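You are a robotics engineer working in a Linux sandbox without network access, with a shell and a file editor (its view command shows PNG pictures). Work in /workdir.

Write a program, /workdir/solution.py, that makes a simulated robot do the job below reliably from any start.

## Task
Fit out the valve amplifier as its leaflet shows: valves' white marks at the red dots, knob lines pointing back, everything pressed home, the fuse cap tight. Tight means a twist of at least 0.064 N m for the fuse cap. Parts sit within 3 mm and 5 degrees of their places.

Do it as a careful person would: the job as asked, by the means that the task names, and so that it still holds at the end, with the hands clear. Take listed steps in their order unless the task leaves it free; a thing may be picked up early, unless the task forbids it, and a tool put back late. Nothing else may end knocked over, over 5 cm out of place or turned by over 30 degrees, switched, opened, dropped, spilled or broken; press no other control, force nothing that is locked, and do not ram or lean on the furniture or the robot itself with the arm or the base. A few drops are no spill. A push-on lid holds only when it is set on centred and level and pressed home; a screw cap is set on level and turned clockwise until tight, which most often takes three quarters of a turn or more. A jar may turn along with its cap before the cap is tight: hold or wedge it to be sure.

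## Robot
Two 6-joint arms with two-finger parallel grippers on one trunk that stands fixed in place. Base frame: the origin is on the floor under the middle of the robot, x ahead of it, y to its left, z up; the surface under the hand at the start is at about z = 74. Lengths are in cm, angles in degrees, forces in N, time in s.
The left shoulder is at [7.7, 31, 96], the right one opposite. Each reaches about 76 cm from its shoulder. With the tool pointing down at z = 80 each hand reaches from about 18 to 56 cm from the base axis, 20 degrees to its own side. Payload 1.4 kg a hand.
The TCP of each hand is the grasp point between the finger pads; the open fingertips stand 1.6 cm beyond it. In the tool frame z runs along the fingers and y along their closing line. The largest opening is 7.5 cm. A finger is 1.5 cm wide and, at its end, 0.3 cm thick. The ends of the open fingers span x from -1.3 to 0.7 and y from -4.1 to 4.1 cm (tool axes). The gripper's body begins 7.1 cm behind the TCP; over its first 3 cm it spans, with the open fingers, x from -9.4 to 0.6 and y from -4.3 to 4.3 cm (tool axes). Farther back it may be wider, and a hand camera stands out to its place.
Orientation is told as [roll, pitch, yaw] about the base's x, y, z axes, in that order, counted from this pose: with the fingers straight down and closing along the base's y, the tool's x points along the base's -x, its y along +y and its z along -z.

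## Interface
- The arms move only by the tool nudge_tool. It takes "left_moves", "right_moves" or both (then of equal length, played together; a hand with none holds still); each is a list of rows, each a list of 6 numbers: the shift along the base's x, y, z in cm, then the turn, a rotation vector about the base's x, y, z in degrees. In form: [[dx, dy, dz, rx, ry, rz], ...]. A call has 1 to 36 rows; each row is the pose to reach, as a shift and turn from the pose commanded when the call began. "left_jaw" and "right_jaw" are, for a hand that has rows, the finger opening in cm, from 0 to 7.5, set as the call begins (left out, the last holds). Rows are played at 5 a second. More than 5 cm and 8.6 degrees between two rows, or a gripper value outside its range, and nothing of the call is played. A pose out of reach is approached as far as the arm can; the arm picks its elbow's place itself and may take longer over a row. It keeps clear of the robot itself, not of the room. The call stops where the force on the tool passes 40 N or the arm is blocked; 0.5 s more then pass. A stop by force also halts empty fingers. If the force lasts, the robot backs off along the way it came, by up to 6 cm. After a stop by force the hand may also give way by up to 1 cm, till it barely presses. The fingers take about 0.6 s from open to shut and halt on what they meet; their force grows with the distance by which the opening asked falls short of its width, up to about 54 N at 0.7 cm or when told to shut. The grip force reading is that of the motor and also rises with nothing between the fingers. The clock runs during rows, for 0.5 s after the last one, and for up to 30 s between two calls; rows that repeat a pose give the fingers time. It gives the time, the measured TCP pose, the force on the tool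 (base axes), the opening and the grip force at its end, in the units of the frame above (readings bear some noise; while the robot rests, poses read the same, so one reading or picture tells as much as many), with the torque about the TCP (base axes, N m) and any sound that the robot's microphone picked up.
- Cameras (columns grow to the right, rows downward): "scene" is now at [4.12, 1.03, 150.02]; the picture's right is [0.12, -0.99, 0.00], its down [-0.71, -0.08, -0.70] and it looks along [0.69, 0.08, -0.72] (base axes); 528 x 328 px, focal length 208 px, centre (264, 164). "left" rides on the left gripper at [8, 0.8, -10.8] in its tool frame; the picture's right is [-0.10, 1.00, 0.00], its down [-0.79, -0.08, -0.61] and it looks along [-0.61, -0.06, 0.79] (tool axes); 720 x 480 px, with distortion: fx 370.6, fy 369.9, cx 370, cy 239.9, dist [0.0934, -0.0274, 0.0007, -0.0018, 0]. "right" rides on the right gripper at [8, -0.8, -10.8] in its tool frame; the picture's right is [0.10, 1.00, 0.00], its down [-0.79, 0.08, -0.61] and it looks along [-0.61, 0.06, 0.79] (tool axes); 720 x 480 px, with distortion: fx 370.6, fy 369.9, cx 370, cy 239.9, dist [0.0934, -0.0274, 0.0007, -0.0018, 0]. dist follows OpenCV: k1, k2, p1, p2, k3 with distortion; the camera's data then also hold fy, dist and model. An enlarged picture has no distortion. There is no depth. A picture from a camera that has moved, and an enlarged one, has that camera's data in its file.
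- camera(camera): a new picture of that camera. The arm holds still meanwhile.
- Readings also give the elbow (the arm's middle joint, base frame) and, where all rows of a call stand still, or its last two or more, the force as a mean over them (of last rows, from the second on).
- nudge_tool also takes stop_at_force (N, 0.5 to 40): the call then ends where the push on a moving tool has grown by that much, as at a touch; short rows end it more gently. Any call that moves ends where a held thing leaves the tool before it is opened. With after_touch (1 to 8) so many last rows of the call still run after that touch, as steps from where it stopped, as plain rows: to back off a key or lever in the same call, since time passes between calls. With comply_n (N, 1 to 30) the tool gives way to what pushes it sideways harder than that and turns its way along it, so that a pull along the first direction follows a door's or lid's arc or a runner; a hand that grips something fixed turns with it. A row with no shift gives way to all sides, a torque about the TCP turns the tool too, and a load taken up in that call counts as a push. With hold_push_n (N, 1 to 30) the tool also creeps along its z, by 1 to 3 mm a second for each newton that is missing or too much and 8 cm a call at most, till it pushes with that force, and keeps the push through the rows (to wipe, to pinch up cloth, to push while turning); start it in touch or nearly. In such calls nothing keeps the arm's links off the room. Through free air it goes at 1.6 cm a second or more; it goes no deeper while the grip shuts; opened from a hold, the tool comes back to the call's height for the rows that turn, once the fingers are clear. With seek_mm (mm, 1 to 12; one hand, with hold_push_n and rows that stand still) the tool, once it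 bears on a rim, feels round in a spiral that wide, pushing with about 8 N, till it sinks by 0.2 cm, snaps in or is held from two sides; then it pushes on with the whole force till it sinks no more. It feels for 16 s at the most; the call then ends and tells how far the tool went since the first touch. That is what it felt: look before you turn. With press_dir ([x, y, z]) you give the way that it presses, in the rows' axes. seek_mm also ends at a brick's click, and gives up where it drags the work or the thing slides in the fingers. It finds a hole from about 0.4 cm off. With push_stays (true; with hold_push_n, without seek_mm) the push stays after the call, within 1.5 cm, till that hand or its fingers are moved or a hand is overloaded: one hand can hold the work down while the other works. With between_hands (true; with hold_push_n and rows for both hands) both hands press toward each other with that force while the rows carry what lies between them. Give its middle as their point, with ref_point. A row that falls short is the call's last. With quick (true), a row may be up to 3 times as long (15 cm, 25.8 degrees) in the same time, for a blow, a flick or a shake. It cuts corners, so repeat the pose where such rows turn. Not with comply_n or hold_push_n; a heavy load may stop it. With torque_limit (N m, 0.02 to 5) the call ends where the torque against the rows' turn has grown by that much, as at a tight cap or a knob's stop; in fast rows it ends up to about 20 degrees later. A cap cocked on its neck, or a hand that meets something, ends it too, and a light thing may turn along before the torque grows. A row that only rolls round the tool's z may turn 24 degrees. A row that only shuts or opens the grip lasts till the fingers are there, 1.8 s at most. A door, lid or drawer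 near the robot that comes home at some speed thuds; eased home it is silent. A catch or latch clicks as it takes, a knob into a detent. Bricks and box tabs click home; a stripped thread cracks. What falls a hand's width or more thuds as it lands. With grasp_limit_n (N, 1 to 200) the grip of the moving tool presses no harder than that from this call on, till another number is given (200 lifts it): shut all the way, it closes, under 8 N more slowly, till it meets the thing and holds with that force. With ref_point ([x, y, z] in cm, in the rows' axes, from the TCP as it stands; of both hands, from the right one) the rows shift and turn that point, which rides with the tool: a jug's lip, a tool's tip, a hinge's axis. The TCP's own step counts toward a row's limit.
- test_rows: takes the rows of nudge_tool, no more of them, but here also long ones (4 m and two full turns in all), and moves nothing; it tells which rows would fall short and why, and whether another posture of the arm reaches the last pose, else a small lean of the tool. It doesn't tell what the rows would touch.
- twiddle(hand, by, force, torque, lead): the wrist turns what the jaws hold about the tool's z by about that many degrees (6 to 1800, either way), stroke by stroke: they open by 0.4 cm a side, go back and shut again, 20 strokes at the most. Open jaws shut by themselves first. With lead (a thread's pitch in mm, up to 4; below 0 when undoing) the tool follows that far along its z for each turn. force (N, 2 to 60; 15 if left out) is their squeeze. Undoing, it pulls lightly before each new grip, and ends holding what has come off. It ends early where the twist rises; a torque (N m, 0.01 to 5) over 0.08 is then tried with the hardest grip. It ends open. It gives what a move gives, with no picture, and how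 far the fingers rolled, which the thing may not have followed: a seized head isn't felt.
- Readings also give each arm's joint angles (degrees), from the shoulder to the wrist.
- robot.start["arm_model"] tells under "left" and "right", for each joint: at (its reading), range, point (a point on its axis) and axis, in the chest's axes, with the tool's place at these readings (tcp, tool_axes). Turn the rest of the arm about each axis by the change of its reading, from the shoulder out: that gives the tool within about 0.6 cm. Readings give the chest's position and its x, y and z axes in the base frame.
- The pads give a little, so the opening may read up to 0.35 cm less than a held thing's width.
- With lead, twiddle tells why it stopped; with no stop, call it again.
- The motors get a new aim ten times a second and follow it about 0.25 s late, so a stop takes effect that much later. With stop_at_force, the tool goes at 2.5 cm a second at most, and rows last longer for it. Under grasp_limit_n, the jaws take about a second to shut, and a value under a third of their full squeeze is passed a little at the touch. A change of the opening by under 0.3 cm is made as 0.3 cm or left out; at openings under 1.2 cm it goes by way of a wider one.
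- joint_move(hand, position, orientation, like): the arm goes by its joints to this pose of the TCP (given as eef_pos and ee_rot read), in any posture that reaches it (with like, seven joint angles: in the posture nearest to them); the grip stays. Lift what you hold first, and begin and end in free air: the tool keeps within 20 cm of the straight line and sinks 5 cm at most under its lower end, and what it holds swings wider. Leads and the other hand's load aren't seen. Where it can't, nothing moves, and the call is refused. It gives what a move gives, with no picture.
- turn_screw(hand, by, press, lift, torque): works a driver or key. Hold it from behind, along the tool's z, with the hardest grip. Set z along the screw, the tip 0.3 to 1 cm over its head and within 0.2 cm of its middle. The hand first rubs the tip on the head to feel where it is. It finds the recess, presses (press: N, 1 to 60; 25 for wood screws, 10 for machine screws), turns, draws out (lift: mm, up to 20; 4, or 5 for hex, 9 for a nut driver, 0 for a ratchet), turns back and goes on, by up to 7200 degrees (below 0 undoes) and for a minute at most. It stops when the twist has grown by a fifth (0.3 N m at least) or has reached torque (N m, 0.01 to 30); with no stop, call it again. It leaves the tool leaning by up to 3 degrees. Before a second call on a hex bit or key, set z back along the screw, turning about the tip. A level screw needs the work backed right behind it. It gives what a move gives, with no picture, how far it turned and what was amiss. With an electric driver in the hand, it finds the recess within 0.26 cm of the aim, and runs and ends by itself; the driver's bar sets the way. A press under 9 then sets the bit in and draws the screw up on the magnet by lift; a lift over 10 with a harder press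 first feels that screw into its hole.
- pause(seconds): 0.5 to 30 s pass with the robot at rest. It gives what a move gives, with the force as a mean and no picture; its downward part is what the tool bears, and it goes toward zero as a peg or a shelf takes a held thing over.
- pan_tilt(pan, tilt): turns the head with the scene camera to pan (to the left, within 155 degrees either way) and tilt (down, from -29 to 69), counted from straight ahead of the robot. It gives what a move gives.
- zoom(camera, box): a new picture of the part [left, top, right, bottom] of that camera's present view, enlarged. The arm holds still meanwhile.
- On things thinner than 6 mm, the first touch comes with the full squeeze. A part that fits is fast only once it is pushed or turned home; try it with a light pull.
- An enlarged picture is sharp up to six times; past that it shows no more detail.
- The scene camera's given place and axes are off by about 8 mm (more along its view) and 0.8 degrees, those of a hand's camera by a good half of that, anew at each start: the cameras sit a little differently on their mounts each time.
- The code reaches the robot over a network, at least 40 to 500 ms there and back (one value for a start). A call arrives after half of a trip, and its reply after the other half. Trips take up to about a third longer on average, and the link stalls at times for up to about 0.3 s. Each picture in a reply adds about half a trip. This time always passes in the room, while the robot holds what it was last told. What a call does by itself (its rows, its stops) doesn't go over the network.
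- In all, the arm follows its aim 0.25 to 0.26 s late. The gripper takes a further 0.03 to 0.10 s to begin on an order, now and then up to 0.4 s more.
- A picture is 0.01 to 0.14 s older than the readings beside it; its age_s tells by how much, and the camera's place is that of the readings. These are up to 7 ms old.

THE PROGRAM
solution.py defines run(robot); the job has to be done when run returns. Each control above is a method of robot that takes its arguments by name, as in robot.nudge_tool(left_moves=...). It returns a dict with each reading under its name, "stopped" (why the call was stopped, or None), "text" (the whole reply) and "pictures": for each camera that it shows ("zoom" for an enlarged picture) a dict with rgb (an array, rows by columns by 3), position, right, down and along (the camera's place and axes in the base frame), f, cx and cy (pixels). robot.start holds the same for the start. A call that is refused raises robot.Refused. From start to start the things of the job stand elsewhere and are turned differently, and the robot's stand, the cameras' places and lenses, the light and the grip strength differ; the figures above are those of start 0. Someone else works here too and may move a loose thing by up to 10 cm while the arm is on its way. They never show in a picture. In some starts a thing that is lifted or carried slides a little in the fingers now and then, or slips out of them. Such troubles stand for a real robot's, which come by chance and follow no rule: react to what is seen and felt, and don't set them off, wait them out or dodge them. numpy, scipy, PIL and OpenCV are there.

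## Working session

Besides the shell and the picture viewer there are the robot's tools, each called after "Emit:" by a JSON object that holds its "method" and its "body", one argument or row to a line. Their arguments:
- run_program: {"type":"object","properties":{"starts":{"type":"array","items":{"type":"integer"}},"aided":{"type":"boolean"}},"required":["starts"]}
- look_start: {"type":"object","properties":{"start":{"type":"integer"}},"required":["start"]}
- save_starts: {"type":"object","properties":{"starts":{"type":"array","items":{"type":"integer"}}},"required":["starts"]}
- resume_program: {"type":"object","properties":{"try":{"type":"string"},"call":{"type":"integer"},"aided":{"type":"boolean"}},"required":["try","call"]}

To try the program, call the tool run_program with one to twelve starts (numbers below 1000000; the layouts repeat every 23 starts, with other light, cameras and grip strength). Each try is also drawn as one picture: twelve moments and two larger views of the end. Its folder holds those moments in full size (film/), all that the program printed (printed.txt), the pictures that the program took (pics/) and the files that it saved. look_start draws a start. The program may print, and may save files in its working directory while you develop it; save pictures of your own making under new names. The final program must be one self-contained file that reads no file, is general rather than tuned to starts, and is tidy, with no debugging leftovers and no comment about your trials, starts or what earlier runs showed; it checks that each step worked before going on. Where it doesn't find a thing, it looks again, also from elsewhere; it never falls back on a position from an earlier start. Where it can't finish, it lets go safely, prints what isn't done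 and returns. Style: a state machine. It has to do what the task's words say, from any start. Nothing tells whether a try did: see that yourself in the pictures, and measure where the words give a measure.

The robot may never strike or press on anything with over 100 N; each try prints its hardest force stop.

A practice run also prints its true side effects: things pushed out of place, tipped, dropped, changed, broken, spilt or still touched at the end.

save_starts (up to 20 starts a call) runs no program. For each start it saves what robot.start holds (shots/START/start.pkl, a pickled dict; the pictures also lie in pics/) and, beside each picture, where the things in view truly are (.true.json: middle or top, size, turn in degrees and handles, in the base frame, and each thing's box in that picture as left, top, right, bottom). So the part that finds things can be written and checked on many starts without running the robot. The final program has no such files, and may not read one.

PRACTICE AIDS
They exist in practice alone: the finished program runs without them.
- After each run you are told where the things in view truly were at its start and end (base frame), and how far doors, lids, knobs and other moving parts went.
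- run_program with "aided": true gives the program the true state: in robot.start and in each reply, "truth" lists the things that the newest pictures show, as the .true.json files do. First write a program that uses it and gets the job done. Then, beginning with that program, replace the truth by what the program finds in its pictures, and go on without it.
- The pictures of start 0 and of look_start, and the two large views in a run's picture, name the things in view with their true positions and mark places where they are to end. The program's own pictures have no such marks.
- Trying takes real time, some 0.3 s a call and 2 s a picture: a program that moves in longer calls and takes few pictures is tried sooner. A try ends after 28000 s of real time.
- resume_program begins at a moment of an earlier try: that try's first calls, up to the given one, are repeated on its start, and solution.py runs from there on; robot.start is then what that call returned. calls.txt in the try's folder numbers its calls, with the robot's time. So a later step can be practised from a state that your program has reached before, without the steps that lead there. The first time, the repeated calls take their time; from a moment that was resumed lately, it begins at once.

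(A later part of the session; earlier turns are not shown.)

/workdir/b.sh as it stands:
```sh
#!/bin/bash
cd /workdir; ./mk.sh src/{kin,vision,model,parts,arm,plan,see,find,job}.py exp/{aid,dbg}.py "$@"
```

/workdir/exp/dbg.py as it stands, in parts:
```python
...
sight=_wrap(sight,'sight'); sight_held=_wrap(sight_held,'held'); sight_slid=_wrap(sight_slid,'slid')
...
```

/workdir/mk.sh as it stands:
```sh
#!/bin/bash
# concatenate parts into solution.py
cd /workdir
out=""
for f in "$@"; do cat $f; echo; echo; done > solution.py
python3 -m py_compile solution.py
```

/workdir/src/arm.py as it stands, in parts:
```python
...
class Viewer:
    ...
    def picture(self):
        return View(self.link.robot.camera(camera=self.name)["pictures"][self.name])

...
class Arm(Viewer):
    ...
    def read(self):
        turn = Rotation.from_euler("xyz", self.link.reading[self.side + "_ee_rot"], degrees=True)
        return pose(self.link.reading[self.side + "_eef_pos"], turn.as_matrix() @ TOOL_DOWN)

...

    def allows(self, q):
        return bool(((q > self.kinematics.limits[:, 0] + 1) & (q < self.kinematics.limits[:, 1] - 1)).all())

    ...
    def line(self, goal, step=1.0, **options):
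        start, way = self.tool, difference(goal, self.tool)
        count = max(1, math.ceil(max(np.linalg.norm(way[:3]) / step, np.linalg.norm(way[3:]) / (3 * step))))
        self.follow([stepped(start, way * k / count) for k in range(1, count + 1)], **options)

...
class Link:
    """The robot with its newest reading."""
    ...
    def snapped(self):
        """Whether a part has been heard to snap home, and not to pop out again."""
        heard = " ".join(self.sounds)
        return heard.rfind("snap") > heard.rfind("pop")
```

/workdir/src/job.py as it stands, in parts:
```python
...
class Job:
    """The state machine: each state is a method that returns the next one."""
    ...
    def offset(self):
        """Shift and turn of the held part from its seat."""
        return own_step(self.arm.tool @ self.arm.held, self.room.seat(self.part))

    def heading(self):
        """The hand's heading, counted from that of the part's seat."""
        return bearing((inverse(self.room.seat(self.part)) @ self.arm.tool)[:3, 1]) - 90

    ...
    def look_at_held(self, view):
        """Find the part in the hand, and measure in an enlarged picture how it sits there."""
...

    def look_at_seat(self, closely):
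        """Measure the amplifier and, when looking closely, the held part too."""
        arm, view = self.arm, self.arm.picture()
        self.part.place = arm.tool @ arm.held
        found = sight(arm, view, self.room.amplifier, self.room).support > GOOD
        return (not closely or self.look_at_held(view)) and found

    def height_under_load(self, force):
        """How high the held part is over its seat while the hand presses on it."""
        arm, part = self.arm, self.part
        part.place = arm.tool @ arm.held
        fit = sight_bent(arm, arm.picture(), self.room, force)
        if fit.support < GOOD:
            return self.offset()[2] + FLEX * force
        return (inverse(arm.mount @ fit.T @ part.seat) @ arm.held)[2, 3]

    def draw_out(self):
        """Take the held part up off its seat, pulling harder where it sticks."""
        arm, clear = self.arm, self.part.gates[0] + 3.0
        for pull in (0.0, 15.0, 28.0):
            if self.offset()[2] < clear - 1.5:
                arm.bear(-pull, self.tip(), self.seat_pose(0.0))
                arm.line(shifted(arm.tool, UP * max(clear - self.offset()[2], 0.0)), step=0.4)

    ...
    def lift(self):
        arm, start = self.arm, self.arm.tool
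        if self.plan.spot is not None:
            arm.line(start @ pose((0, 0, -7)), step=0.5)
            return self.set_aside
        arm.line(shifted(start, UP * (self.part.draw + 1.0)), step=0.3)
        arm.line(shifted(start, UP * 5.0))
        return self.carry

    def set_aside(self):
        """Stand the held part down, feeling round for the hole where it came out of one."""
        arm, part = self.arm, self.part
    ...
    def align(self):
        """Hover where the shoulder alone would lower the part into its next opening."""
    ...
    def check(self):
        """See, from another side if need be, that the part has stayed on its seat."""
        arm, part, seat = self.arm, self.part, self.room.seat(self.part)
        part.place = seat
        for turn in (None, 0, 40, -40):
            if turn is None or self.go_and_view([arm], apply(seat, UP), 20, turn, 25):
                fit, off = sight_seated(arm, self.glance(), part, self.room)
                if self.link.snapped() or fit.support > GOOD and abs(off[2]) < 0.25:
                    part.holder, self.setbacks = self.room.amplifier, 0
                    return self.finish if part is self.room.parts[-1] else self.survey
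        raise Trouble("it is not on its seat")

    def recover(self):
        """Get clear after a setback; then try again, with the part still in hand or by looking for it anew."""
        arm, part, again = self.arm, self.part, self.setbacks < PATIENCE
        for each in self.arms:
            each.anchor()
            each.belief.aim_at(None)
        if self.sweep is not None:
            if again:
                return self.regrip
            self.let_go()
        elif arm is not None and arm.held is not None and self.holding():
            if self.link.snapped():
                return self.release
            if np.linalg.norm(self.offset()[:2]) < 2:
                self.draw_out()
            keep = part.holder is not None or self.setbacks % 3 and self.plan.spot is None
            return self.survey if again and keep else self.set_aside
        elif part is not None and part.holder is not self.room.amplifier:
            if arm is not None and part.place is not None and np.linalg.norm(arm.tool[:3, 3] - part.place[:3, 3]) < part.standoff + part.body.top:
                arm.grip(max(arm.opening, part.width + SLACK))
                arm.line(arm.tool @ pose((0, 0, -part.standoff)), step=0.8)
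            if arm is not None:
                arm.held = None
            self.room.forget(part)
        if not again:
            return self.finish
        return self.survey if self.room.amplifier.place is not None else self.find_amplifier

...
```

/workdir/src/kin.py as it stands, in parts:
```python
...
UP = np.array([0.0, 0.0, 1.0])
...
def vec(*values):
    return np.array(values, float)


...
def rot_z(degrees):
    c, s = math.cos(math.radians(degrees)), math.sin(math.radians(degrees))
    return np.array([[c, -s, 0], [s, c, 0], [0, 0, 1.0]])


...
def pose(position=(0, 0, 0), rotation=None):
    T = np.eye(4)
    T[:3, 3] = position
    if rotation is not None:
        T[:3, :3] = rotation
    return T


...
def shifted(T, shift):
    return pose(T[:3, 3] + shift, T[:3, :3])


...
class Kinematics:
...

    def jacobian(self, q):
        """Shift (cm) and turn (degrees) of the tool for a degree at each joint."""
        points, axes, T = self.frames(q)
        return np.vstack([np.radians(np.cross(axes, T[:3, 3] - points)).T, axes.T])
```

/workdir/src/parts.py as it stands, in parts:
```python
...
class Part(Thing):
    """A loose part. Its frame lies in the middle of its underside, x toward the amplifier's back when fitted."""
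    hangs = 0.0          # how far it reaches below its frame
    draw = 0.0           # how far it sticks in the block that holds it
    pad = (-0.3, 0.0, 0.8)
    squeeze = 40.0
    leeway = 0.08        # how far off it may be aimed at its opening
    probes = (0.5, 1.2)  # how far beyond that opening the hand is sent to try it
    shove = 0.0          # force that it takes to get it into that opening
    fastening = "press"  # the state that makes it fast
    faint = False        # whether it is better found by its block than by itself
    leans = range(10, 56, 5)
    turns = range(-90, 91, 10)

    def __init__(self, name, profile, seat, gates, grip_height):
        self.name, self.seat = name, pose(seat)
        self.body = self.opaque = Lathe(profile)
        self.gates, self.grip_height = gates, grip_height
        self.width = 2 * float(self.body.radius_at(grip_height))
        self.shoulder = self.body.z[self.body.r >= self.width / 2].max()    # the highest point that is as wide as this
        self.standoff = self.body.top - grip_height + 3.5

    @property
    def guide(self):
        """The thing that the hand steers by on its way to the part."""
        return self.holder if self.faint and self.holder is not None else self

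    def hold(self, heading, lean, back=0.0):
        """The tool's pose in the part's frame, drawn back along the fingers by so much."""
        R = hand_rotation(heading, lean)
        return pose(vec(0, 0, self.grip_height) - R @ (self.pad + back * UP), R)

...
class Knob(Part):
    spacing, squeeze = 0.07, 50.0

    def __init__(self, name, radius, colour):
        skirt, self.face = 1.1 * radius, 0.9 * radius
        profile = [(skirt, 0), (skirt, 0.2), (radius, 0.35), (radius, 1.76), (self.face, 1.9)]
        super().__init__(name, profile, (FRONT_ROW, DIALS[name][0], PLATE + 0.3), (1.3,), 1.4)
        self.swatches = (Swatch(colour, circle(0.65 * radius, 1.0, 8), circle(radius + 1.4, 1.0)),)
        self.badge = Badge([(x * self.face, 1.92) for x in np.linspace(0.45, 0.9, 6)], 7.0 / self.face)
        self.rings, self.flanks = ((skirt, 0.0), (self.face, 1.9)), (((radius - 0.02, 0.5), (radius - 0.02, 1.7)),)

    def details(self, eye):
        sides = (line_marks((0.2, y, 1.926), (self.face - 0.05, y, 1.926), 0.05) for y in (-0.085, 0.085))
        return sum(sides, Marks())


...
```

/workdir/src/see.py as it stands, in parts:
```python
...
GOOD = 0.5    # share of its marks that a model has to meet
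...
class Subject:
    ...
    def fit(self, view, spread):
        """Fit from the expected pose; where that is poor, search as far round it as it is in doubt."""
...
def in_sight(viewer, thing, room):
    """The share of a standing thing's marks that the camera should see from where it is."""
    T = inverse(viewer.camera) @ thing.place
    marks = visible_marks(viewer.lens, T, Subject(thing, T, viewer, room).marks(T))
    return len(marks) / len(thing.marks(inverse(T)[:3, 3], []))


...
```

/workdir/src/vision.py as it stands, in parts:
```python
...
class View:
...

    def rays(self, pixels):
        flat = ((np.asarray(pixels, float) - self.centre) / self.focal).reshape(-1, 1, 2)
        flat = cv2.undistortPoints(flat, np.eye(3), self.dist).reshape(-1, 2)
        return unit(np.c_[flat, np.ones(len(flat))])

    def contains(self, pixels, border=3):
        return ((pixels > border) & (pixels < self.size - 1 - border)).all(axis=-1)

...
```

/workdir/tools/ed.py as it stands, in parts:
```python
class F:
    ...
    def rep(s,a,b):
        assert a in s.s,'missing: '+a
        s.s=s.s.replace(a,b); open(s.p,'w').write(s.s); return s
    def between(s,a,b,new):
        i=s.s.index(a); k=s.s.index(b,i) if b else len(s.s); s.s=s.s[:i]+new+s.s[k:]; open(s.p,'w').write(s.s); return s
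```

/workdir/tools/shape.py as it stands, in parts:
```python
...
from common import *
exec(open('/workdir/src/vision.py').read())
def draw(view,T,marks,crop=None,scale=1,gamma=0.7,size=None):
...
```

```bash
cd /workdir && cat exp/dbg.py exp/f1.py exp/u.py exp/r.py tools/sum.py tools/seg.sh tools/ed.py; ls runs | tail -20; du -sh runs; df -h /workdir | tail -1
```

```text
import pickle, time, traceback, copy, base64
np.set_printoptions(precision=2,suppress=True,linewidth=220)
LOGF=open('log.txt','w'); KEEPF=open('keep.pkl','wb'); JOB=[None]; LAST={}
def log(*a): print(*a,file=LOGF,flush=True)
def keep(**k): pickle.dump(k,KEEPF); KEEPF.flush()
def ncall(): return JOB[0].link.robot._n-1+globals().get('OFFSET',0)
def truth_of(part):
    j=JOB[0]; c=[t for t in j.link.reading.get('truth') or [] if part is not None and t['name']==TRUE_NAME.get(part.name,part.name)]
    at=(j.arm.tool@j.arm.held)[:3,3] if j.arm is not None and j.arm.held is not None and part is j.part else part.place[:3,3] if part is not None and part.place is not None else 0
    return min(c,key=lambda t:np.linalg.norm(vec(*t['centre'])-at)) if c else None
def tstr(t): return '' if t is None else 'T%s/%g/%g'%(tuple(t['centre']),t['yaw']+90,t['tilt'])
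def snapshot(j):
    robot=j.link.robot; reading=j.link.reading; j.link.robot=j.link.reading=None; rgb=[a.lens.rgb for a in j.arms+[j.head]]
    for a in j.arms+[j.head]: a.lens.rgb=None
    first=j.__dict__.pop('prepare',None); b=freeze(j)
    j.link.robot,j.link.reading=robot,reading
    for a,r in zip(j.arms+[j.head],rgb): a.lens.rgb=r
    return b
class _P(pickle.Pickler):
    def persistent_id(s,o): return o.__name__ if isinstance(o,type) and globals().get(o.__name__) is o and (o.__name__=='Plan' or o.__module__ not in ('builtins','collections')) and not o.__module__.startswith(('numpy','scipy')) else None
class _U(pickle.Unpickler):
    def persistent_load(s,n): return globals()[n]
def freeze(o):
    import io; f=io.BytesIO(); _P(f,4).dump(o); return f.getvalue()
def thaw(b):
    import io; return _U(io.BytesIO(b)).load()
_call=Link.call
def call(s,name,**k):
    r=_call(s,name,**k); j=JOB[0]; a=j.arm if j else None
    extra=[l for l in r['text'].split('\n') if l.startswith('heard') or 'short' in l or 'seek_mm' in k and not l.startswith(('left','right','chest','head','time'))]
    if a is not None and (j.verbose or extra or r['stopped']):
        rows=k.get(a.side+'_moves'); cmd=stepped(a.command,np.array(rows[-1])) if rows else a.command; qc=a.kinematics.solve(cmd)
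        where='off=%s'%j.offset()[[0,1,2,3,4,5]] if a.held is not None else 'p=%s'%a.tool[:3,3]
        log(f"   #{ncall()} {name[:5]}{len(rows or [])} t={r['time']:.0f} {where} tr={None if qc is None else qc-a.joints} Fz={a.force[2]:.0f} Mz={r[a.side+'_torque'][2]} o={a.opening}/{r[a.side+'_finger_force']}",tstr(truth_of(j.part)),r['stopped'] or '',*extra)
    return r
Link.call=call
_vinit=View.__init__
def vinit(s,p): _vinit(s,p); s.n=ncall() if JOB[0] else -1
View.__init__=vinit
def _wrap(f,kind):
    def g(arm,view,thing,room,*a,**k):
        views=[view]
        j=JOB[0]; before=arm.tool; held=arm.held; place=thing.place; t=time.process_time(); snap=snapshot(j)
        fit=f(arm,view,thing,room,*a,**k)
        keep(kind=kind,name=thing.name,ns=[v.n for v in views],side=arm.side,job=snap,reading={k:v for k,v in j.link.reading.items() if k not in('pictures',)},T=fit.T,support=fit.support,count=fit.count)
        more=''
        if kind in('held','slid'): more='dheld=%s'%own_step(arm.held,held)
        elif thing is not room.amplifier: more='at=%s %.0f d=%s %s'%(thing.place[:3,3],rotvec(thing.place[:3,:3])[2],difference(thing.place,place)[[0,1,2,5]],tstr(truth_of(thing)))
        if fit.count>8 or thing is not room.amplifier: log(f'  #{views[-1].n} {kind} {thing.name} {fit.support:.2f}/{fit.count} dtool={difference(arm.tool,before)}',more,'off=%s'%j.offset() if arm.held is not None else '','%.1fs'%(time.process_time()-t))
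        return fit
    return g
sight=_wrap(sight,'sight'); sight_held=_wrap(sight_held,'held'); sight_slid=_wrap(sight_slid,'slid')
_hul=Job.height_under_load
def hul(j,f):
    snap=snapshot(j); h=_hul(j,f); keep(kind='load',name='amplifier',n=ncall(),job=snap,h=h); log(f'  #{ncall()} height {h:.2f} read {j.offset()[2]:.2f} at {f} N',tstr(truth_of(j.part))); return h
Job.height_under_load=hul
class Halt(BaseException): pass
STATES='prepare find_amplifier survey search choose inspect approach reach grasp lift set_aside carry align insert press lower set_on screw regrip release check recover finish'.split()+globals().get('MORE_STATES',[])
def _state(name):
    f=getattr(Job,name)
    def g(j):
        p=j.plan
        log(f"[{ncall()}] {name} {j.part and j.part.name} t={j.link.reading['time']:.0f} cpu={time.process_time():.0f}",(p.arm.side,p.lean,p.pick_heading,p.seat_heading,round(float(p.cost),1),None if p.spot is None else p.spot[:2,3]) if name=='approach' else '')
        keep(kind='state',name=name,part=j.part and j.part.name,n=ncall(),job=snapshot(j))
        if globals().get('UNTIL') and UNTIL(j,name): raise Halt()
        try: return f(j)
        except (Trouble,j.link.robot.Refused) as e: log('TROUBLE',name,j.part and j.part.name,repr(e)); raise
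    g.__name__=name; setattr(Job,name,g)
for _n in STATES: _state(_n)
def drive(j,first=None):
    JOB[0]=j
    if first: j.prepare=getattr(j,first)
    try: j.run()
    except Halt: pass
    except Exception: log(traceback.format_exc()); print(traceback.format_exc()[-600:])
_seated=sight_seated
def sight_seated(arm,view,part,room):
    snap=snapshot(JOB[0]); fit,off=_seated(arm,view,part,room)
    keep(kind='seated',name=part.name,ns=[view.n],side=arm.side,job=snap,reading={k:v for k,v in JOB[0].link.reading.items() if k!='pictures'},T=fit.T,support=fit.support,count=fit.count)
    log(f'  #{view.n} seated {part.name} {fit.support:.2f}/{fit.count} off={off}',tstr(truth_of(part))); return fit,off
def resumed(robot,blob):
    j=thaw(base64.b64decode(blob)); j.link.robot,j.link.reading,j.link.sounds=robot,robot.start,[]; JOB[0]=j; return j
Job.verbose=True

SEEN={}
def note_truth(r):
    for t in r.get('truth') or []:
        if JOB[0] and JOB[0].part is None: SEEN[(t['name'],tuple(t['centre']))]=t
_pic=Viewer.picture
def pic(s):
    r=s.link.robot.camera(camera=s.name); note_truth(r); return View(r['pictures'][s.name])
Viewer.picture=pic
_oinit=Outlook.__init__
def oinit(s,viewer,view,room):
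    _oinit(s,viewer,view,room); keep(kind='outlook',name=viewer.name,n=view.n,job=snapshot(JOB[0]),reading={k:v for k,v in JOB[0].link.reading.items() if k!='pictures'}); log(f'  #{view.n} outlook {viewer.name} eye={s.eye}')
Outlook.__init__=oinit
_meas=Outlook.measure
def meas(s,thing,guess,view,doubt):
    t=time.process_time(); f=_meas(s,thing,guess,view,doubt)
    keep(kind='measure',name=thing.name,n=view.n,o=s.view.n,viewer=s.viewer.name,guess=guess,doubt=doubt,T=f.fit.T,support=f.fit.support,count=f.fit.count,place=f.place,likeness=f.likeness,job=snapshot(JOB[0]))
    log(f'  #{view.n} measure {thing.name} guess={guess[:2,3]} -> {f.place[:2,3]} {bearing(f.place[:3,0]):.0f}{"*" if f.turn_seen else ""} s={f.fit.support:.2f}/{f.fit.count} like={f.likeness:.2f} m={f.match} {time.process_time()-t:.1f}s')
    return f
Outlook.measure=meas
def compare(j):
    room=j.room; T=list(SEEN.values()); keep(kind='truth',truth=T)
    a=[t for t in T if t['name']=='valve amplifier']
    if not a or room.amplifier.place is None: return
    A=pose((*a[0]['centre'][:2],74),rot_z(a[0]['yaw']+90))@pose((-.2,.1,0)); W=A@inverse(room.amplifier.place)
    log('CMP amp',own_step(room.amplifier.place,A)[[0,1,5]])
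    for th in room.blocks+room.parts:
        c=[t for t in T if t['name']==TRUE_NAME.get(th.name,th.name)]
        if th.place is None: log('CMP',th.name,'MISSING',[t['centre'] for t in c]); continue
        P=W@th.place
        if not c: log('CMP',th.name,'no truth',P[:2,3]); continue
        t=min(c,key=lambda t:np.linalg.norm(P[:2,3]-t['centre'][:2]))
        log('CMP',th.name,P[:2,3]-t['centre'][:2],('%.0f%s'%(wrap(bearing(P[:3,0])-t['yaw']-90),'' if th.turn_seen or th.angular else '?')) if th.badge or th.angular else '')
def run(robot):
    j=Job(robot); JOB[0]=j; drive(j)
UNTIL=lambda j,name: name=="choose"
def run(robot):
    j=resumed(robot,BLOB)
    for p,f in zip(j.room.parts,parts_in_order()):
        k={a:getattr(p,a) for a in ('place','holder','turn_seen','former','likeness')}; p.__dict__.clear(); p.__dict__.update(f.__dict__); p.__dict__.update(k)
    for b in j.room.blocks:
        if not hasattr(b,'unknown'):
            b.clear()
            if b.place is not None and b.name=='valve block':
                b.unknown=[h for h in b.holes if any(not p.turn_seen and p.place is not None and np.linalg.norm(apply(b.place,(*h,2))-p.place[:3,3])<2 for p in j.room.riders(b))]
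    if isinstance(j.origin,np.ndarray) and j.arm.held is not None: j.origin=(j.arm.belief.joints_for(j.origin@inverse(j.arm.held)),j.arm.held.copy())
    drive(j,STATE)
import sys,re,glob,collections
for r in sys.argv[1:]:
  for d in sorted(glob.glob('/workdir/runs/%s*'%r)):
    L=open(d+'/log.txt').read().split('\n'); st=None; C=collections.defaultdict(collections.Counter); ev=[]; tw=[]; order=[]
    for l in L:
        m=re.match(r'\[(\d+)\] (\w+) (.*?) t=',l)
        if m:
            st,part,n=m[2],m[3],m[1]; C[part][st]+=1
            if part not in order: order.append(part)
            continue
        if 'TROUBLE' in l or 'Traceback' in l: ev.append('#%s %s'%(n,l[:110]))
        if st=='press' and ' sight amplifier' in l: C[part]['repress']+=1
        if st=='search' and 'outlook' in l: C[part]['looks']+=1
        if st=='inspect' and 'outlook' in l: C[part]['insp']+=1
        if st=='screw' and 'Mz=' in l and int(re.search(r'nudge(\d+)',l)[1] if 'nudge' in l else 0)>7 and float(re.search(r'Fz=(-?\d+)',l)[1])>-50: tw.append(re.search(r'Mz=(\S+)',l)[1])
        m=re.search(r'(slid|held) (.*?) (\d\.\d+)/(\d+).*dheld=\[([^]]*)\]',l)
        if m:
            v=[float(x) for x in m[5].split()]
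            if max(map(abs,v[:3]))>0.45 or max(map(abs,v[3:5]))>4.5 or m[1]=='held' and float(m[3])<.62: ev.append('#%s %s %s %s %s'%(l.split()[0][1:],m[1],m[2],m[3],v))
        if 'stopped' in l and st not in('press','insert'): ev.append('%s %s %s'%(l.split()[0],st,l[l.index('stopped'):][:90]))
    s=''
    for p in order[1:]:
        c=C[p]; x=''.join(' %s%d'%(k,v) for k,v in (('ins',c['insert']-(2 if p=='shield' else 1)),('pr',c['repress']),('insp',c['insp']),('looks',c['looks']),('aside',c['set_aside'])) if v>0)
        if x: s+=' | '+p+x
    print(d[14:],'looks',C['None']['looks'],s,'| cap',C['fuse cap']['screw'],' '.join(tw[-4:]))
    for e in ev[:12]: print('    ',e)
#!/bin/bash
# seg.sh RUNDIR from to : log lines between call numbers
awk -v a=$2 -v b=$3 '{ if (match($0,/^ *[#\[][0-9]+/)) { s=substr($0,RSTART,RLENGTH); gsub(/[^0-9]/,"",s); n=s+0 } if (n>=a && n<=b) print }' /workdir/runs/$1/log.txt | sed -e 's/ tr=\[[^]]*\]//; s/stopped in row [0-9]* ([a-z]* hand): //; s/; the commanded pose is now the measured one//; s/ cpu=[0-9]*//; s/ t=[0-9]*//; s/dtool=\[0. 0. 0. 0. 0. 0.\]//; s/  */ /g' | cut -c1-${W:-170}
class F:
    def __init__(s,p): s.p='/workdir/'+p; s.s=open(s.p).read()
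    def rep(s,a,b):
        assert a in s.s,'missing: '+a
        s.s=s.s.replace(a,b); open(s.p,'w').write(s.s); return s
    def between(s,a,b,new):
        i=s.s.index(a); k=s.s.index(b,i) if b else len(s.s); s.s=s.s[:i]+new+s.s[k:]; open(s.p,'w').write(s.s); return s
041_start100
041_start105
041_start106
041_start80
041_start97
041_start98
042_start97
043_start97
044_start105
044_start106
044_start80
044_start97
045_start100
045_start101
045_start104
045_start107
045_start108
045_start98
046_start98
047_start100
3.0G	runs
/dev/vda        252G  4.6G   77G   6% /
```

```bash
cd /workdir && grep -h "seated .* knob" runs/04[45]*/log.txt runs/03[48]*/log.txt | cut -c1-150; grep -c . exp/aid.py; cat exp/aid.py
```

```text
  #504 seated small knob 0.73/202 off=[-0.   -0.01 -0.03 -0.14 -0.26 -0.39] T(28.1, 39.7, 80.4)/46/0
  #578 seated large knob 0.85/270 off=[-0.04 -0.   -0.02  0.16  0.12  1.21] T(32.5, 35.4, 80.4)/45/0
  #542 seated small knob 0.87/201 off=[-0.02 -0.01 -0.03  0.01  0.09  0.62] T(39.7, -28.1, 80.4)/-45/0
  #587 seated large knob 0.87/273 off=[-0.02  0.   -0.02  0.14 -0.02 -0.11] T(35.4, -32.5, 80.4)/-45/0
  #576 seated small knob 0.75/202 off=[ 0.   -0.   -0.04 -0.01  0.07 -0.64] T(39.7, -28.1, 80.4)/-45/0
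  #620 seated large knob 0.77/270 off=[-0.05  0.   -0.01  0.14  0.13 -0.48] T(35.4, -32.5, 80.4)/-46/0
  #502 seated small knob 0.80/201 off=[-0.    0.   -0.04 -0.11 -0.07 -0.86] T(48.0, 8.2, 80.4)/0/0
  #543 seated large knob 0.85/270 off=[-0.04  0.   -0.01  0.06  0.1   1.66] T(48.0, 2.0, 80.4)/1/0
  #573 seated small knob 0.80/202 off=[-0.02 -0.02 -0.02 -0.21  0.31 -0.95] T(48.0, 8.2, 80.4)/-1/0
  #607 seated large knob 0.88/270 off=[-0.03  0.01 -0.02 -0.01 -0.02 -1.33] T(48.0, 2.0, 80.4)/-2/0
  #522 seated small knob 0.85/201 off=[-0.03 -0.02 -0.03 -0.25  0.01  0.24] T(48.0, 8.2, 80.4)/1/0
  #562 seated large knob 0.82/270 off=[-0.03  0.   -0.02  0.11  0.34 -1.5 ] T(48.0, 2.0, 80.4)/-2/0
  #528 seated small knob 0.82/202 off=[-0.   -0.02 -0.04 -0.19  0.45  1.63] T(48.0, 8.2, 80.4)/2/0
  #587 seated large knob 0.87/269 off=[-0.01  0.02 -0.04  0.17  0.3  -0.63] T(48.0, 2.0, 80.4)/0/0
  #528 seated small knob 0.85/202 off=[-0.02 -0.03 -0.03 -0.17  0.09 -0.05] T(48.0, 8.2, 80.4)/0/0
  #567 seated large knob 0.84/270 off=[-0.03  0.03 -0.01  0.03  0.23 -1.06] T(48.0, 2.0, 80.4)/-2/0
  #524 seated small knob 0.84/201 off=[-0.05 -0.01 -0.02 -0.1   0.01  0.15] T(48.0, 8.2, 80.4)/0/0
  #563 seated large knob 0.84/270 off=[-0.04  0.   -0.01  0.13 -0.12 -0.02] T(48.0, 2.0, 80.4)/0/0
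  #511 seated small knob 0.87/201 off=[-0.   -0.01 -0.04  0.07  0.4  -2.25] T(48.0, 8.2, 80.4)/-3/0
  #574 seated large knob 0.88/270 off=[-0.04 -0.01 -0.01  0.05 -0.18  2.17] T(48.0, 2.0, 80.4)/2/0
  #563 seated small knob 0.87/201 off=[-0.02 -0.02 -0.03  0.01  0.16  0.14] T(48.0, 8.2, 80.4)/0/0
  #605 seated large knob 0.88/270 off=[-0.03 -0.01 -0.02  0.09 -0.    1.07] T(48.0, 2.0, 80.4)/1/0
  #497 seated small knob 0.83/201 off=[-0.01 -0.01 -0.03 -0.18  0.07 -0.69] T(48.0, 8.2, 80.4)/0/0
  #536 seated large knob 0.87/269 off=[-0.03 -0.   -0.02  0.09  0.04 -1.96] T(48.0, 2.0, 80.4)/-2/0
  #524 seated small knob 0.74/201 off=[ 0.01  0.01 -0.06 -0.16 -0.04 -0.53] T(48.0, 8.2, 80.4)/0/0
  #571 seated large knob 0.80/269 off=[-0.03  0.01 -0.02  0.07  0.33  0.35] T(48.0, 2.0, 80.4)/0/0
  #797 seated small knob 0.78/202 off=[-0.01 -0.02 -0.05  0.01 -0.04 -0.31] T(39.4, -28.0, 80.4)/-44/0
  #837 seated large knob 0.77/270 off=[-0.04 -0.01 -0.01  0.17  0.13 -0.76] T(35.1, -32.4, 80.4)/-45/0
  #484 seated small knob 0.80/201 off=[-0.02 -0.02 -0.01 -0.18 -0.04 -0.48] T(48.0, 8.2, 80.4)/0/0
  #537 seated large knob 0.83/270 off=[-0.01  0.06 -0.    0.12  0.03 -0.61] T(48.0, 2.0, 80.4)/-1/0
  #497 seated small knob 0.84/201 off=[-0.01 -0.03 -0.02 -0.11  0.08 -0.2 ] T(48.0, 8.2, 80.4)/0/0
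  #557 seated large knob 0.87/269 off=[-0.02  0.01 -0.02  0.09  0.08  1.48] T(48.0, 2.0, 80.4)/-1/0
  #564 seated small knob 0.79/201 off=[-0.01 -0.01 -0.05 -0.1   0.15  0.33] T(39.7, -28.1, 80.4)/-45/0
  #609 seated large knob 0.77/272 off=[-0.02  0.02  0.11  0.12  0.13  0.19] T(35.4, -32.5, 80.5)/-45/0
18
TRUE_NAME={'rectifier':'red rectifier valve','output R':'black output valve','output L':'black output valve','driver':'small driver valve','shield':'valve shield','fuse':'glass fuse','fuse cap':'fuse cap','small knob':'small knob','large knob':'large knob'}
CENTRE={'rectifier':3.65,'output R':3.95,'output L':3.95,'driver':3.0,'shield':4.8,'fuse':1.6,'fuse cap':1.1,'small knob':.94,'large knob':.94}
def true_pose(part,t): return pose(vec(*t['centre'])-UP*CENTRE[part.name],rot_z(t['yaw']+90))
def room_from_truth(room,things,amp=None):
    by=lambda n:[t for t in things if t['name']==n]
    flat=lambda t:pose((t['centre'][0],t['centre'][1],74),rot_z(t['yaw']+90))
    room.amplifier.place=(flat(by('valve amplifier')[0]) if by('valve amplifier') else amp)@pose((-.2,.1,0))
    for b in room.blocks:
        if by(b.name): b.place=flat(by(b.name)[0])
    for p in room.parts:
        c=by(TRUE_NAME[p.name])
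        if p.name=='fuse' and not c: c=[dict(t,centre=list(t['centre'][:2])+[76.0]) for t in by('fuse block')]
        if p.name.startswith('output'):
            c=sorted(c,key=lambda t:apply(inverse(room.amplifier.place),t['centre'])[0])[p.name=='output L':]
        if c: p.place=true_pose(p,c[0]); p.place[2,3]=74+p.stands
def amp_of(n):
    n%=23
    return pose((36.8,39.6,74),rot_z(45)) if n in (10,13,18) else pose((39.6,-36.8,74),rot_z(-45)) if n in (11,14,21) else pose((54,2,74))
```

```bash
cd /workdir && cat > /tmp/e.py <<'EOF'
exec(open('/workdir/tools/ed.py').read())
j=F('src/job.py')
j.between('    def look_at_seat(self, closely):','    def height_under_load','''    def look_at_seat(self, closely):
        """Measure the amplifier, by its valves too where little of it shows, and when looking closely the held part."""
        arm, room, view = self.arm, self.room, self.arm.picture()
        self.part.place = arm.tool @ arm.held
        guides = [room.amplifier]
        if in_sight(arm, room.amplifier, room) < 0.15:
            guides += [valve for valve in room.parts[:3] if valve.holder is room.amplifier and in_sight(arm, valve, room) > 0.2]
        found = max(sight(arm, view, guide, room).support for guide in guides) > GOOD
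        return (not closely or self.look_at_held(view)) and found

''')
j.rep('''    def heading(self):''','''    def over_seat(self):
        return np.linalg.norm(self.offset()[:2]) < 2

    def heading(self):''')
j.rep('''            if np.linalg.norm(self.offset()[:2]) < 2:
                self.draw_out()''','''            if self.over_seat():
                self.draw_out()''')
j.rep('''            return self.set_aside
        arm.line(shifted(start, UP * (self.part.draw + 1.0)), step=0.3)
        arm.line(shifted(start, UP * 5.0))
        return self.carry''','''            return self.set_aside
        if self.over_seat():
            self.draw_out()
        else:
            arm.line(shifted(start, UP * (self.part.draw + 1.0)), step=0.3)
            arm.line(shifted(start, UP * 5.0))
        return self.carry''')
j.rep('''                if self.link.snapped() or fit.support > GOOD and abs(off[2]) < 0.25:
                    part.holder''','''                if fit.support > GOOD and abs(off[5]) > part.askew and self.setbacks < 2:
                    part.place = seat @ pose(rotation=rot_z(off[5]))
                    return self.retake
                if self.link.snapped() or fit.support > GOOD and abs(off[2]) < 0.25:
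                    part.holder''')
j.rep('''    def recover(self):''','''    def retake(self):
        """Go back for a knob whose line points astray, to pull it off and set it on anew."""
        self.plan = self.plan._replace(pick_heading=self.plan.seat_heading)
        self.setbacks += 1
        return self.approach

    def recover(self):''')
p=F('src/parts.py')
p.rep('''    fastening = "press"  # the state''','''    askew = 180.0        # turn on its seat beyond which it is set on anew
    fastening = "press"  # the state''')
p.rep('''    spacing, squeeze = 0.07, 50.0''','''    spacing, squeeze, askew = 0.07, 50.0, 4.3''')
k=F('src/kin.py')
k.between('''

    def jacobian''','','\n')
v=F('src/vision.py')
v.between('    def rays(self','    def contains','')
a=F('src/arm.py')
a.between('''    @property
    def force(self):''','    def allows','')
d=F('exp/dbg.py')
d.rep("check recover finish","check retake recover finish")
d.rep("_call=Link.call","Arm.force=property(lambda s:vec(*(s.link.reading.get(s.side+'_mean force') or s.link.reading[s.side+'_wrist_force'])))\n_call=Link.call")
EOF
python3 /tmp/e.py; grep -n "\.force\b" src/*.py; python3 -m pyflakes --version 2>&1 | head -1; python3 -m pylint --version 2>&1 | head -1; grep -n "^\[.*knob" runs/045_start107/log.txt | tail -22 | cut -c1-100
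```

```text
python3.13: No module named pyflakes
python3.13: No module named pylint
658:[504] grasp small knob t=651 cpu=73 
660:[505] lift small knob t=654 cpu=73 
663:[507] carry small knob t=657 cpu=73 
668:[510] align small knob t=662 cpu=74 
678:[518] insert small knob t=668 cpu=75 
682:[521] press small knob t=672 cpu=75 
687:[525] release small knob t=677 cpu=75 
690:[527] check small knob t=680 cpu=75 
693:[528] survey small knob t=680 cpu=75 
698:[533] search small knob t=687 cpu=75 
699:[533] choose small knob t=687 cpu=75 
702:[535] approach large knob t=691 cpu=78 ('left', 40, -20, -20, 1.5, None)
706:[537] reach large knob t=694 cpu=78 
718:[548] grasp large knob t=705 cpu=79 
720:[549] lift large knob t=707 cpu=79 
723:[551] carry large knob t=710 cpu=79 
728:[554] align large knob t=713 cpu=79 
734:[558] insert large knob t=716 cpu=80 
737:[560] press large knob t=718 cpu=80 
742:[564] release large knob t=723 cpu=80 
745:[566] check large knob t=726 cpu=80 
748:[567] finish large knob t=726 cpu=80 
```

```bash
cd /workdir && python3 tools/blob.py 045:107 518 2>&1 | tail -2; cat tools/blob.py; cat > exp/t1.py <<'EOF'
_ins=Job.insert
DONE=[]
def insert(j):
    if not DONE:
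        DONE.append(1); j.arm.held=j.arm.held@pose(rotation=rot_z(6.5)); 
        _l=Job.look_at_held; Job.look_at_held=lambda s,v:True
        j.align(); Job.look_at_held=_l
    return _ins(j)
Job.insert=insert
EOF
./b.sh exp/blob.py exp/u.py exp/t1.py exp/r.py
```

```text
runs/045_start107 insert small knob 41249
exec(open('/workdir/tools/lib.py').read()); import base64
run=find_run(sys.argv[1])
k=[k for k in kept(run) if k['kind']=='state' and k['n']==int(sys.argv[2])][int(sys.argv[3]) if len(sys.argv)>3 else 0]
print(run,k['name'],k['part'],len(k['job'])); open('exp/blob.py','w').write('BLOB=%r\nSTATE=%r\nOFFSET=%d\n'%(base64.b64encode(k['job']).decode(),k['name'],k['n']+OFF.get(run[5:8],0)))
```

Emit:
{"method": "resume_program", "body": {
  "try": "045_start107",
  "call": 518,
  "aided": true
}}

```text
start 107: the program ran to its end; ended at 830 s after 174 calls; force stops 0; side effects: none; picture: runs/048_start107/film.png
truly, at the start (base frame, cm): small driver valve middle [41.0, -23.2, 79.0], turned -49.0 degrees; black output valve middle [41.5, -16.1, 79.9], turned -64.0 degrees; black output valve middle [48.2, -23.7, 79.9], turned -134.0 degrees; red rectifier valve middle [48.6, -16.5, 79.6], turned -114.0 degrees; valve shield middle [66.9, 24.7, 78.8], turned -94.0 degrees; fuse cap middle [50.4, 30.1, 75.1], turned -70.0 degrees; large knob middle [45.7, 20.4, 74.9], turned -63.0 degrees; small knob middle [53.8, -32.8, 74.9], turned -162.0 degrees; white d key middle [50.7, 49.8, 74.8], turned -92.0 degrees; white high c key middle [50.7, 44.4, 74.8], turned -91.0 degrees; black key middle [48.2, 34.0, 75.3], turned -89.0 degrees; white f key middle [50.7, 39.0, 74.8], turned -91.0 degrees; white a key middle [50.7, 55.2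, 74.8], turned -92.0 degrees; valve block middle [44.8, -19.9, 75.0], turned -94.0 degrees; black key middle [60.0, 34.0, 75.3], turned -88.0 degrees
truly, at the end (base frame, cm): small driver valve middle [53.1, 10.6, 83.9], turned -88.0 degrees; black output valve middle [53.5, -1.3, 84.9], turned -88.0 degrees; black output valve middle [53.3, 4.5, 84.9], turned -88.0 degrees; red rectifier valve middle [53.7, -7.1, 84.6], turned -88.0 degrees; valve shield middle [53.1, 10.6, 84.0], turned -99.0 degrees; fuse cap middle [47.9, -6.9, 81.6], turned -90.0 degrees; large knob middle [45.7, 20.4, 74.9], turned -63.0 degrees; small knob middle [47.4, 7.8, 80.4], turned -88.0 degrees; black key middle [48.2, 34.0, 75.3], turned -89.0 degrees; white f key middle [50.7, 39.0, 74.8], turned -91.0 degrees; white high c key middle [50.7, 44.4, 74.8], turned -91.0 degrees; white d key middle [50.7, 49.8, 74.8], turned -92.0 degrees; white a key middle [50.7, 55.2, 74.8], turned -92.0 degrees; valve block middle [44.7, -19.9, 75.0], turned -93.0 degrees; black key middle [60.0, 34.0, 75.3], turned -88.0 degrees
small knob: the part does not go in
```

```bash
cd /workdir && W=200 tools/seg.sh 048_start107 518 700 | grep -v "^ *#[0-9]* \(nudge\|joint\)" | head -120
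```

```text
[518] align small knob 
 #523 sight amplifier 0.92/118 dtool=[ 0.02 -0.01 0.06 0.04 0.04 0.03] off=[ 0.14 0.12 2.13 -0.12 -0.27 -0.12] 0.1s
[523] insert small knob 
 #526 height 0.51 read 0.46 at 3.0 N T(48.0, 8.2, 81.0)/-7/1
[526] press small knob 
[530] release small knob 
[532] check small knob 
 #533 sight amplifier 0.82/107 dtool=[-0.01 -0.03 -0.05 -0.03 0.06 -0.04] 0.1s
 #533 seated small knob 0.85/201 off=[-0.02 -0.02 -0.02 -0.18 0.12 -5.78] T(48.0, 8.2, 80.4)/-6/0
[533] retake small knob 
[533] approach small knob ('right', 35, 40, 40, 1.4, None)
 #535 sight amplifier 0.83/129 dtool=[ 0.06 -0.09 -0.08 -0.14 -0.03 -0.1 ] 0.1s
 #535 sight small knob 0.76/202 dtool=[-0.01 0.01 -0. 0.01 0.01 0.01] at=[48.52 8.65 79.5 ] -8 d=[-0.07 -0.07 0. -1.88] T(48.0, 8.2, 80.4)/-6/0 0.0s
[535] reach small knob 
 #539 sight amplifier 0.89/117 dtool=[ 0.06 0.01 0.06 0.05 -0.08 0.05] 0.1s
 #539 sight small knob 0.87/202 dtool=[-0. 0.01 0.01 0.02 -0. 0. ] at=[48.54 8.66 79.5 ] -8 d=[ 0. 0.01 -0. -0.17] T(48.0, 8.2, 80.4)/-6/0 0.0s
 #544 sight amplifier 0.91/103 dtool=[-0.15 0.12 0. -0.03 0.1 0.34] 0.1s
 #544 sight small knob 0.83/202 dtool=[ 0. -0. 0.01 0. -0.01 -0.02] at=[48.53 8.68 79.5 ] -7 d=[ 0.01 0.01 -0. 0.73] T(48.0, 8.2, 80.4)/-6/0 0.1s
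[549] grasp small knob 
[550] lift small knob 
[552] carry small knob 
 #554 sight amplifier 0.25/79 dtool=[ 0. 0. 0. 0. -0. -0.01] off=[-0.05 0.05 4.8 0.28 -0.21 -0.17] 0.3s
 #554 slid small knob 0.93/145 dheld=[0. 0. 0. 0. 0. 0.] off=[-0.05 0.05 4.8 0.28 -0.21 -0.17] 0.0s
 #555 held small knob 0.99/148 dheld=[ 0.18 0.14 -0.04 1.8 -2.5 -3.12] off=[ 0.13 0.18 4.76 2.08 -2.7 -3.29] 0.1s
[555] align small knob 
 #560 sight amplifier 0.40/111 dtool=[ 0. 0. 0. 0. -0. -0.01] off=[ 0.11 0.06 1.96 -0.24 0.05 0.02] 0.3s
 #560 slid small knob 0.84/145 dheld=[0. 0. 0. 0. 0. 0.] off=[ 0.11 0.06 1.96 -0.24 0.05 0.02] 0.0s
 #561 held small knob 0.99/148 dheld=[ 0.01 -0. -0. -0.11 -0.05 -0.7 ] off=[ 0.12 0.06 1.95 -0.35 -0. -0.68] 0.1s
 #562 sight amplifier 0.35/111 dtool=[ 0. 0. 0. 0. -0. -0.01] off=[ 0.12 0.06 1.95 -0.35 -0. -0.69] 0.3s
 #563 sight amplifier 0.40/111 dtool=[ 0. 0. 0. 0. -0. -0.] off=[ 0.12 0.06 1.95 -0.35 -0.01 -0.69] 0.3s
 #564 sight amplifier 0.36/111 dtool=[ 0. 0. 0. 0. -0. -0.] off=[ 0.12 0.06 1.95 -0.35 -0.01 -0.7 ] 0.3s
 #565 sight amplifier 0.37/111 dtool=[ 0. 0. 0. 0. -0. -0.] off=[ 0.12 0.06 1.95 -0.34 -0.01 -0.7 ] 0.3s
[565] insert small knob 
 #568 height 1.25 read 1.18 at 3.0 N T(48.1, 8.1, 81.7)/-1/1
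[569] align small knob 
 #574 sight amplifier 0.37/111 dtool=[ 0. 0. 0. 0. -0. -0.] off=[ 0.13 -0.04 1.86 -0.17 -0.12 -0.11] 0.3s
 #574 slid small knob 0.88/145 dheld=[0. 0. 0. 0. 0. 0.] off=[ 0.13 -0.04 1.86 -0.17 -0.12 -0.11] 0.0s
 #575 held small knob 1.00/147 dheld=[-0.01 -0. 0.01 -0.13 0.19 -0.25] off=[ 0.11 -0.04 1.87 -0.3 0.07 -0.37] 0.1s
 #577 sight amplifier 0.36/110 dtool=[ 0. 0. 0. 0. -0. -0.] off=[ 0.03 0.03 1.88 -0.06 0.32 -0.07] 0.4s
 #578 sight amplifier 0.34/110 dtool=[ 0. 0. 0. 0. -0. -0.] off=[ 0.03 0.03 1.88 -0.06 0.32 -0.07] 0.4s
 #579 sight amplifier 0.36/110 dtool=[ 0. 0. 0. 0. -0. -0.] off=[ 0.03 0.03 1.88 -0.06 0.32 -0.07] 0.4s
 #580 sight amplifier 0.34/110 dtool=[ 0. 0. 0. 0. -0. -0.] off=[ 0.03 0.03 1.88 -0.06 0.32 -0.08] 0.3s
[580] insert small knob 
 #583 height 1.25 read 1.15 at 3.0 N T(48.0, 8.1, 81.7)/0/1
[584] align small knob 
 #587 sight amplifier 0.35/110 dtool=[ 0. 0. 0. 0. -0. -0.] off=[ 0.17 0.14 1.95 -0.45 -0.11 -0.05] 0.4s
 #587 slid small knob 0.86/145 dheld=[0. 0. 0. 0. 0. 0.] off=[ 0.17 0.14 1.95 -0.45 -0.11 -0.05] 0.0s
 #588 held small knob 0.99/145 dheld=[-0.01 -0. 0.01 -0.2 0.32 0. ] off=[ 0.16 0.14 1.95 -0.66 0.21 -0.05] 0.1s
 #589 sight amplifier 0.33/110 dtool=[ 0. 0. 0. 0. -0. -0.] off=[ 0.16 0.14 1.95 -0.65 0.21 -0.06] 0.4s
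 #590 sight amplifier 0.35/110 dtool=[ 0. 0. 0. 0. -0. -0.] off=[ 0.16 0.14 1.95 -0.65 0.21 -0.06] 0.3s
 #591 sight amplifier 0.35/110 dtool=[ 0. 0. 0. 0. -0. -0.] off=[ 0.16 0.14 1.96 -0.65 0.21 -0.06] 0.4s
 #592 sight amplifier 0.32/110 dtool=[ 0. 0. 0. 0. -0. -0.] off=[ 0.16 0.14 1.96 -0.65 0.21 -0.07] 0.3s
[592] insert small knob 
 #595 height 1.25 read 1.18 at 3.0 N T(48.4, 8.1, 81.7)/0/2
[596] align small knob 
 #600 sight amplifier 0.40/110 dtool=[ 0. 0. 0. 0. -0. -0.] off=[-0.06 -0. 1.9 0.05 0.36 -0.01] 0.3s
 #600 slid small knob 0.87/145 dheld=[0. 0. 0. 0. 0. 0.] off=[-0.06 -0. 1.9 0.05 0.36 -0.01] 0.0s
 #601 held small knob 0.98/147 dheld=[-0. -0.01 0. -0.24 0.24 -0.04] off=[-0.06 -0.01 1.9 -0.19 0.6 -0.05] 0.1s
 #602 sight amplifier 0.46/110 dtool=[ 0. 0. 0. 0. -0. -0.] off=[-0.06 -0.01 1.9 -0.19 0.6 -0.05] 0.3s
 #603 sight amplifier 0.42/110 dtool=[ 0. 0. 0. 0. -0. -0.] off=[-0.06 -0.01 1.9 -0.19 0.6 -0.05] 0.3s
 #604 sight amplifier 0.41/110 dtool=[ 0. 0. 0. 0. -0. -0.] off=[-0.06 -0.01 1.9 -0.18 0.6 -0.06] 0.4s
 #605 sight amplifier 0.47/110 dtool=[ 0. 0. 0. 0. -0. -0.] off=[-0.06 -0.01 1.9 -0.18 0.6 -0.06] 0.4s
[605] insert small knob 
 #608 height 1.25 read 1.15 at 3.0 N T(48.0, 8.1, 81.7)/0/1
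[609] align small knob 
 #614 sight amplifier 0.39/106 dtool=[ 0. 0. 0. 0. -0. -0.] off=[ 0.21 0.05 1.57 -0.04 0.02 -0.08] 0.4s
 #614 slid small knob 0.88/145 dheld=[0. 0. 0. 0. 0. 0.] off=[ 0.21 0.05 1.57 -0.04 0.02 -0.08] 0.0s
 #615 held small knob 0.99/146 dheld=[-0.01 -0.01 0. -0.32 0.27 -0.03] off=[ 0.2 0.04 1.57 -0.36 0.3 -0.11] 0.1s
 #619 sight amplifier 0.41/110 dtool=[ 0. 0. 0. 0. -0. -0.] off=[ 0.13 0.07 2.02 -0.36 0.29 -0.21] 0.4s
 #620 sight amplifier 0.39/110 dtool=[ 0. 0. 0. 0. -0. -0.] off=[ 0.13 0.07 2.02 -0.36 0.29 -0.22] 0.3s
 #621 sight amplifier 0.42/110 dtool=[ 0. 0. 0. 0. -0. -0.] off=[ 0.13 0.07 2.02 -0.36 0.29 -0.22] 0.4s
 #622 sight amplifier 0.41/110 dtool=[ 0. 0. 0. 0. -0. -0.] off=[ 0.13 0.07 2.02 -0.36 0.29 -0.22] 0.3s
[622] insert small knob 
 #625 height 1.25 read 1.13 at 3.0 N T(48.3, 8.1, 81.7)/0/1
[626] align small knob 
 #631 sight amplifier 0.40/112 dtool=[ 0. 0. 0. 0. -0. -0.] off=[ 0.18 0.23 1.54 -0.05 0.47 -0.01] 0.4s
 #631 slid small knob 0.86/144 dheld=[0. 0. 0. 0. 0. 0.] off=[ 0.18 0.23 1.54 -0.05 0.47 -0.01] 0.0s
 #632 held small knob 0.96/145 dheld=[-0.01 -0. 0. -0.22 0.21 0.04] off=[ 0.17 0.23 1.54 -0.27 0.68 0.03] 0.1s
 #636 sight amplifier 0.38/111 dtool=[ 0. 0. 0. 0. -0. -0.] off=[ 0.2 0.16 1.62 -0.46 0.63 -0.08] 0.3s
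 #637 sight amplifier 0.42/111 dtool=[ 0. 0. 0. 0. -0. -0.] off=[ 0.2 0.16 1.62 -0.46 0.63 -0.08] 0.3s
 #638 sight amplifier 0.45/111 dtool=[ 0. 0. 0. 0. -0. -0.] off=[ 0.2 0.16 1.62 -0.46 0.63 -0.09] 0.4s
 #639 sight amplifier 0.38/111 dtool=[ 0. 0. 0. 0. -0. -0.] off=[ 0.2 0.16 1.62 -0.46 0.63 -0.09] 0.3s
[639] insert small knob 
 #642 height 1.25 read 1.17 at 3.0 N T(48.4, 8.3, 81.7)/0/1
TROUBLE insert small knob Trouble('the part does not go in')
[642] recover small knob 
[646] survey small knob 
 #648 pan_t0 off=[-22.53 -49.58 17.76 -3.9 37.95 -74.35] Fz=0 Mz=0.03 o=1.99/48.1 T(26.1, -41.4, 98.0)/-71/36 
 #650 outlook scene eye=[ 2.59 0.3 148.41]
 #651 measure amplifier guess=[54.42 2.51] -> [54.07 2.28] 2 s=0.95/184 like=0.74 m=1 0.3s
[651] carry small knob 
 #653 sight amplifier 0.90/99 dtool=[ 0.15 -0.18 0.01 -0.19 -0.17 -0.19] off=[ 0.24 -0.28 4.78 0.19 -0.53 -0.54] 0.1s
 #653 slid small knob 0.85/144 dheld=[0. 0. 0. 0. 0. 0.] off=[ 0.24 -0.28 4.78 0.19 -0.53 -0.54] 0.0s
 #654 held small knob 0.99/147 dheld=[-0. -0.01 0. -0.27 0.26 -0.05] off=[ 0.23 -0.3 4.78 -0.08 -0.27 -0.58] 0.1s
[654] align small knob 
 #659 sight amplifier 0.92/111 dtool=[ 0.03 -0.09 -0.1 -0.11 0.11 0.03] off=[ 0.09 0.06 1.49 -0.23 0.07 0.12] 0.1s
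 #659 slid small knob 0.88/144 dheld=[0. 0. 0. 0. 0. 0.] off=[ 0.09 0.06 1.49 -0.23 0.07 0.12] 0.0s
 #660 held small knob 0.98/145 dheld=[-0. 0. -0. -0.01 0.01 0.08] off=[ 0.09 0.07 1.49 -0.25 0.08 0.2 ] 0.1s
 #664 sight amplifier 0.94/112 dtool=[-0.02 0.05 -0. 0.03 -0. 0.07] off=[-0.01 0.12 1.61 0.22 0.53 -0.29] 0.1s
 #668 sight amplifier 0.93/111 dtool=[-0.01 0. 0.01 0.03 0.05 -0.01] off=[ 0.09 0.12 1.7 0.07 0.11 -0.03] 0.1s
 #671 sight amplifier 0.95/111 dtool=[ 0.03 -0.02 0.02 -0.01 -0.04 -0.03] off=[ 0.03 0.03 1.61 -0.19 0.08 0.03] 0.1s
[671] insert small knob 
 #674 height 0.56 read 0.47 at 3.0 N T(47.4, 7.8, 81.0)/2/1
[674] press small knob 
 #679 sight amplifier 0.91/98 dtool=[-0.01 0.02 0.02 0.01 -0.05 0.13] off=[ 0.04 0.05 0.07 0.11 -0.1 0.22] 0.1s
 #679 slid small knob 0.88/145 dheld=[0. 0. 0. 0. 0. 0.] off=[ 0.04 0.05 0.07 0.11 -0.1 0.22] 0.0s
 #680 held small knob 0.98/146 dheld=[-0.01 -0.01 0.01 -0.08 0.03 -0.09] off=[ 0.03 0.04 0.07 0.04 -0.08 0.13] 0.1s
[684] release small knob 
[686] check small knob 
 #687 sight amplifier 0.86/100 dtool=[-0.08 0.07 -0.08 -0. 0.09 0.05] 0.0s
 #687 seated small knob 0.82/202 off=[-0.02 -0.04 -0.02 -0.08 0.21 0.02] T(47.4, 7.8, 80.4)/2/0
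[687] survey small knob 
 #689 pan_t0 p=[ 26.12 -41.04 99.27] Fz=0 Mz=0.05 o=2.97/0.0 T(47.4, 7.8, 80.4)/2/0 
 #691 outlook scene eye=[ 2.57 0.27 148.38]
 #692 measure amplifier guess=[54.07 2.28] -> [54.07 2.28] 2 s=0.94/184 like=0.72 m=1 0.0s
[692] search small knob 
[692] choose small knob 
```

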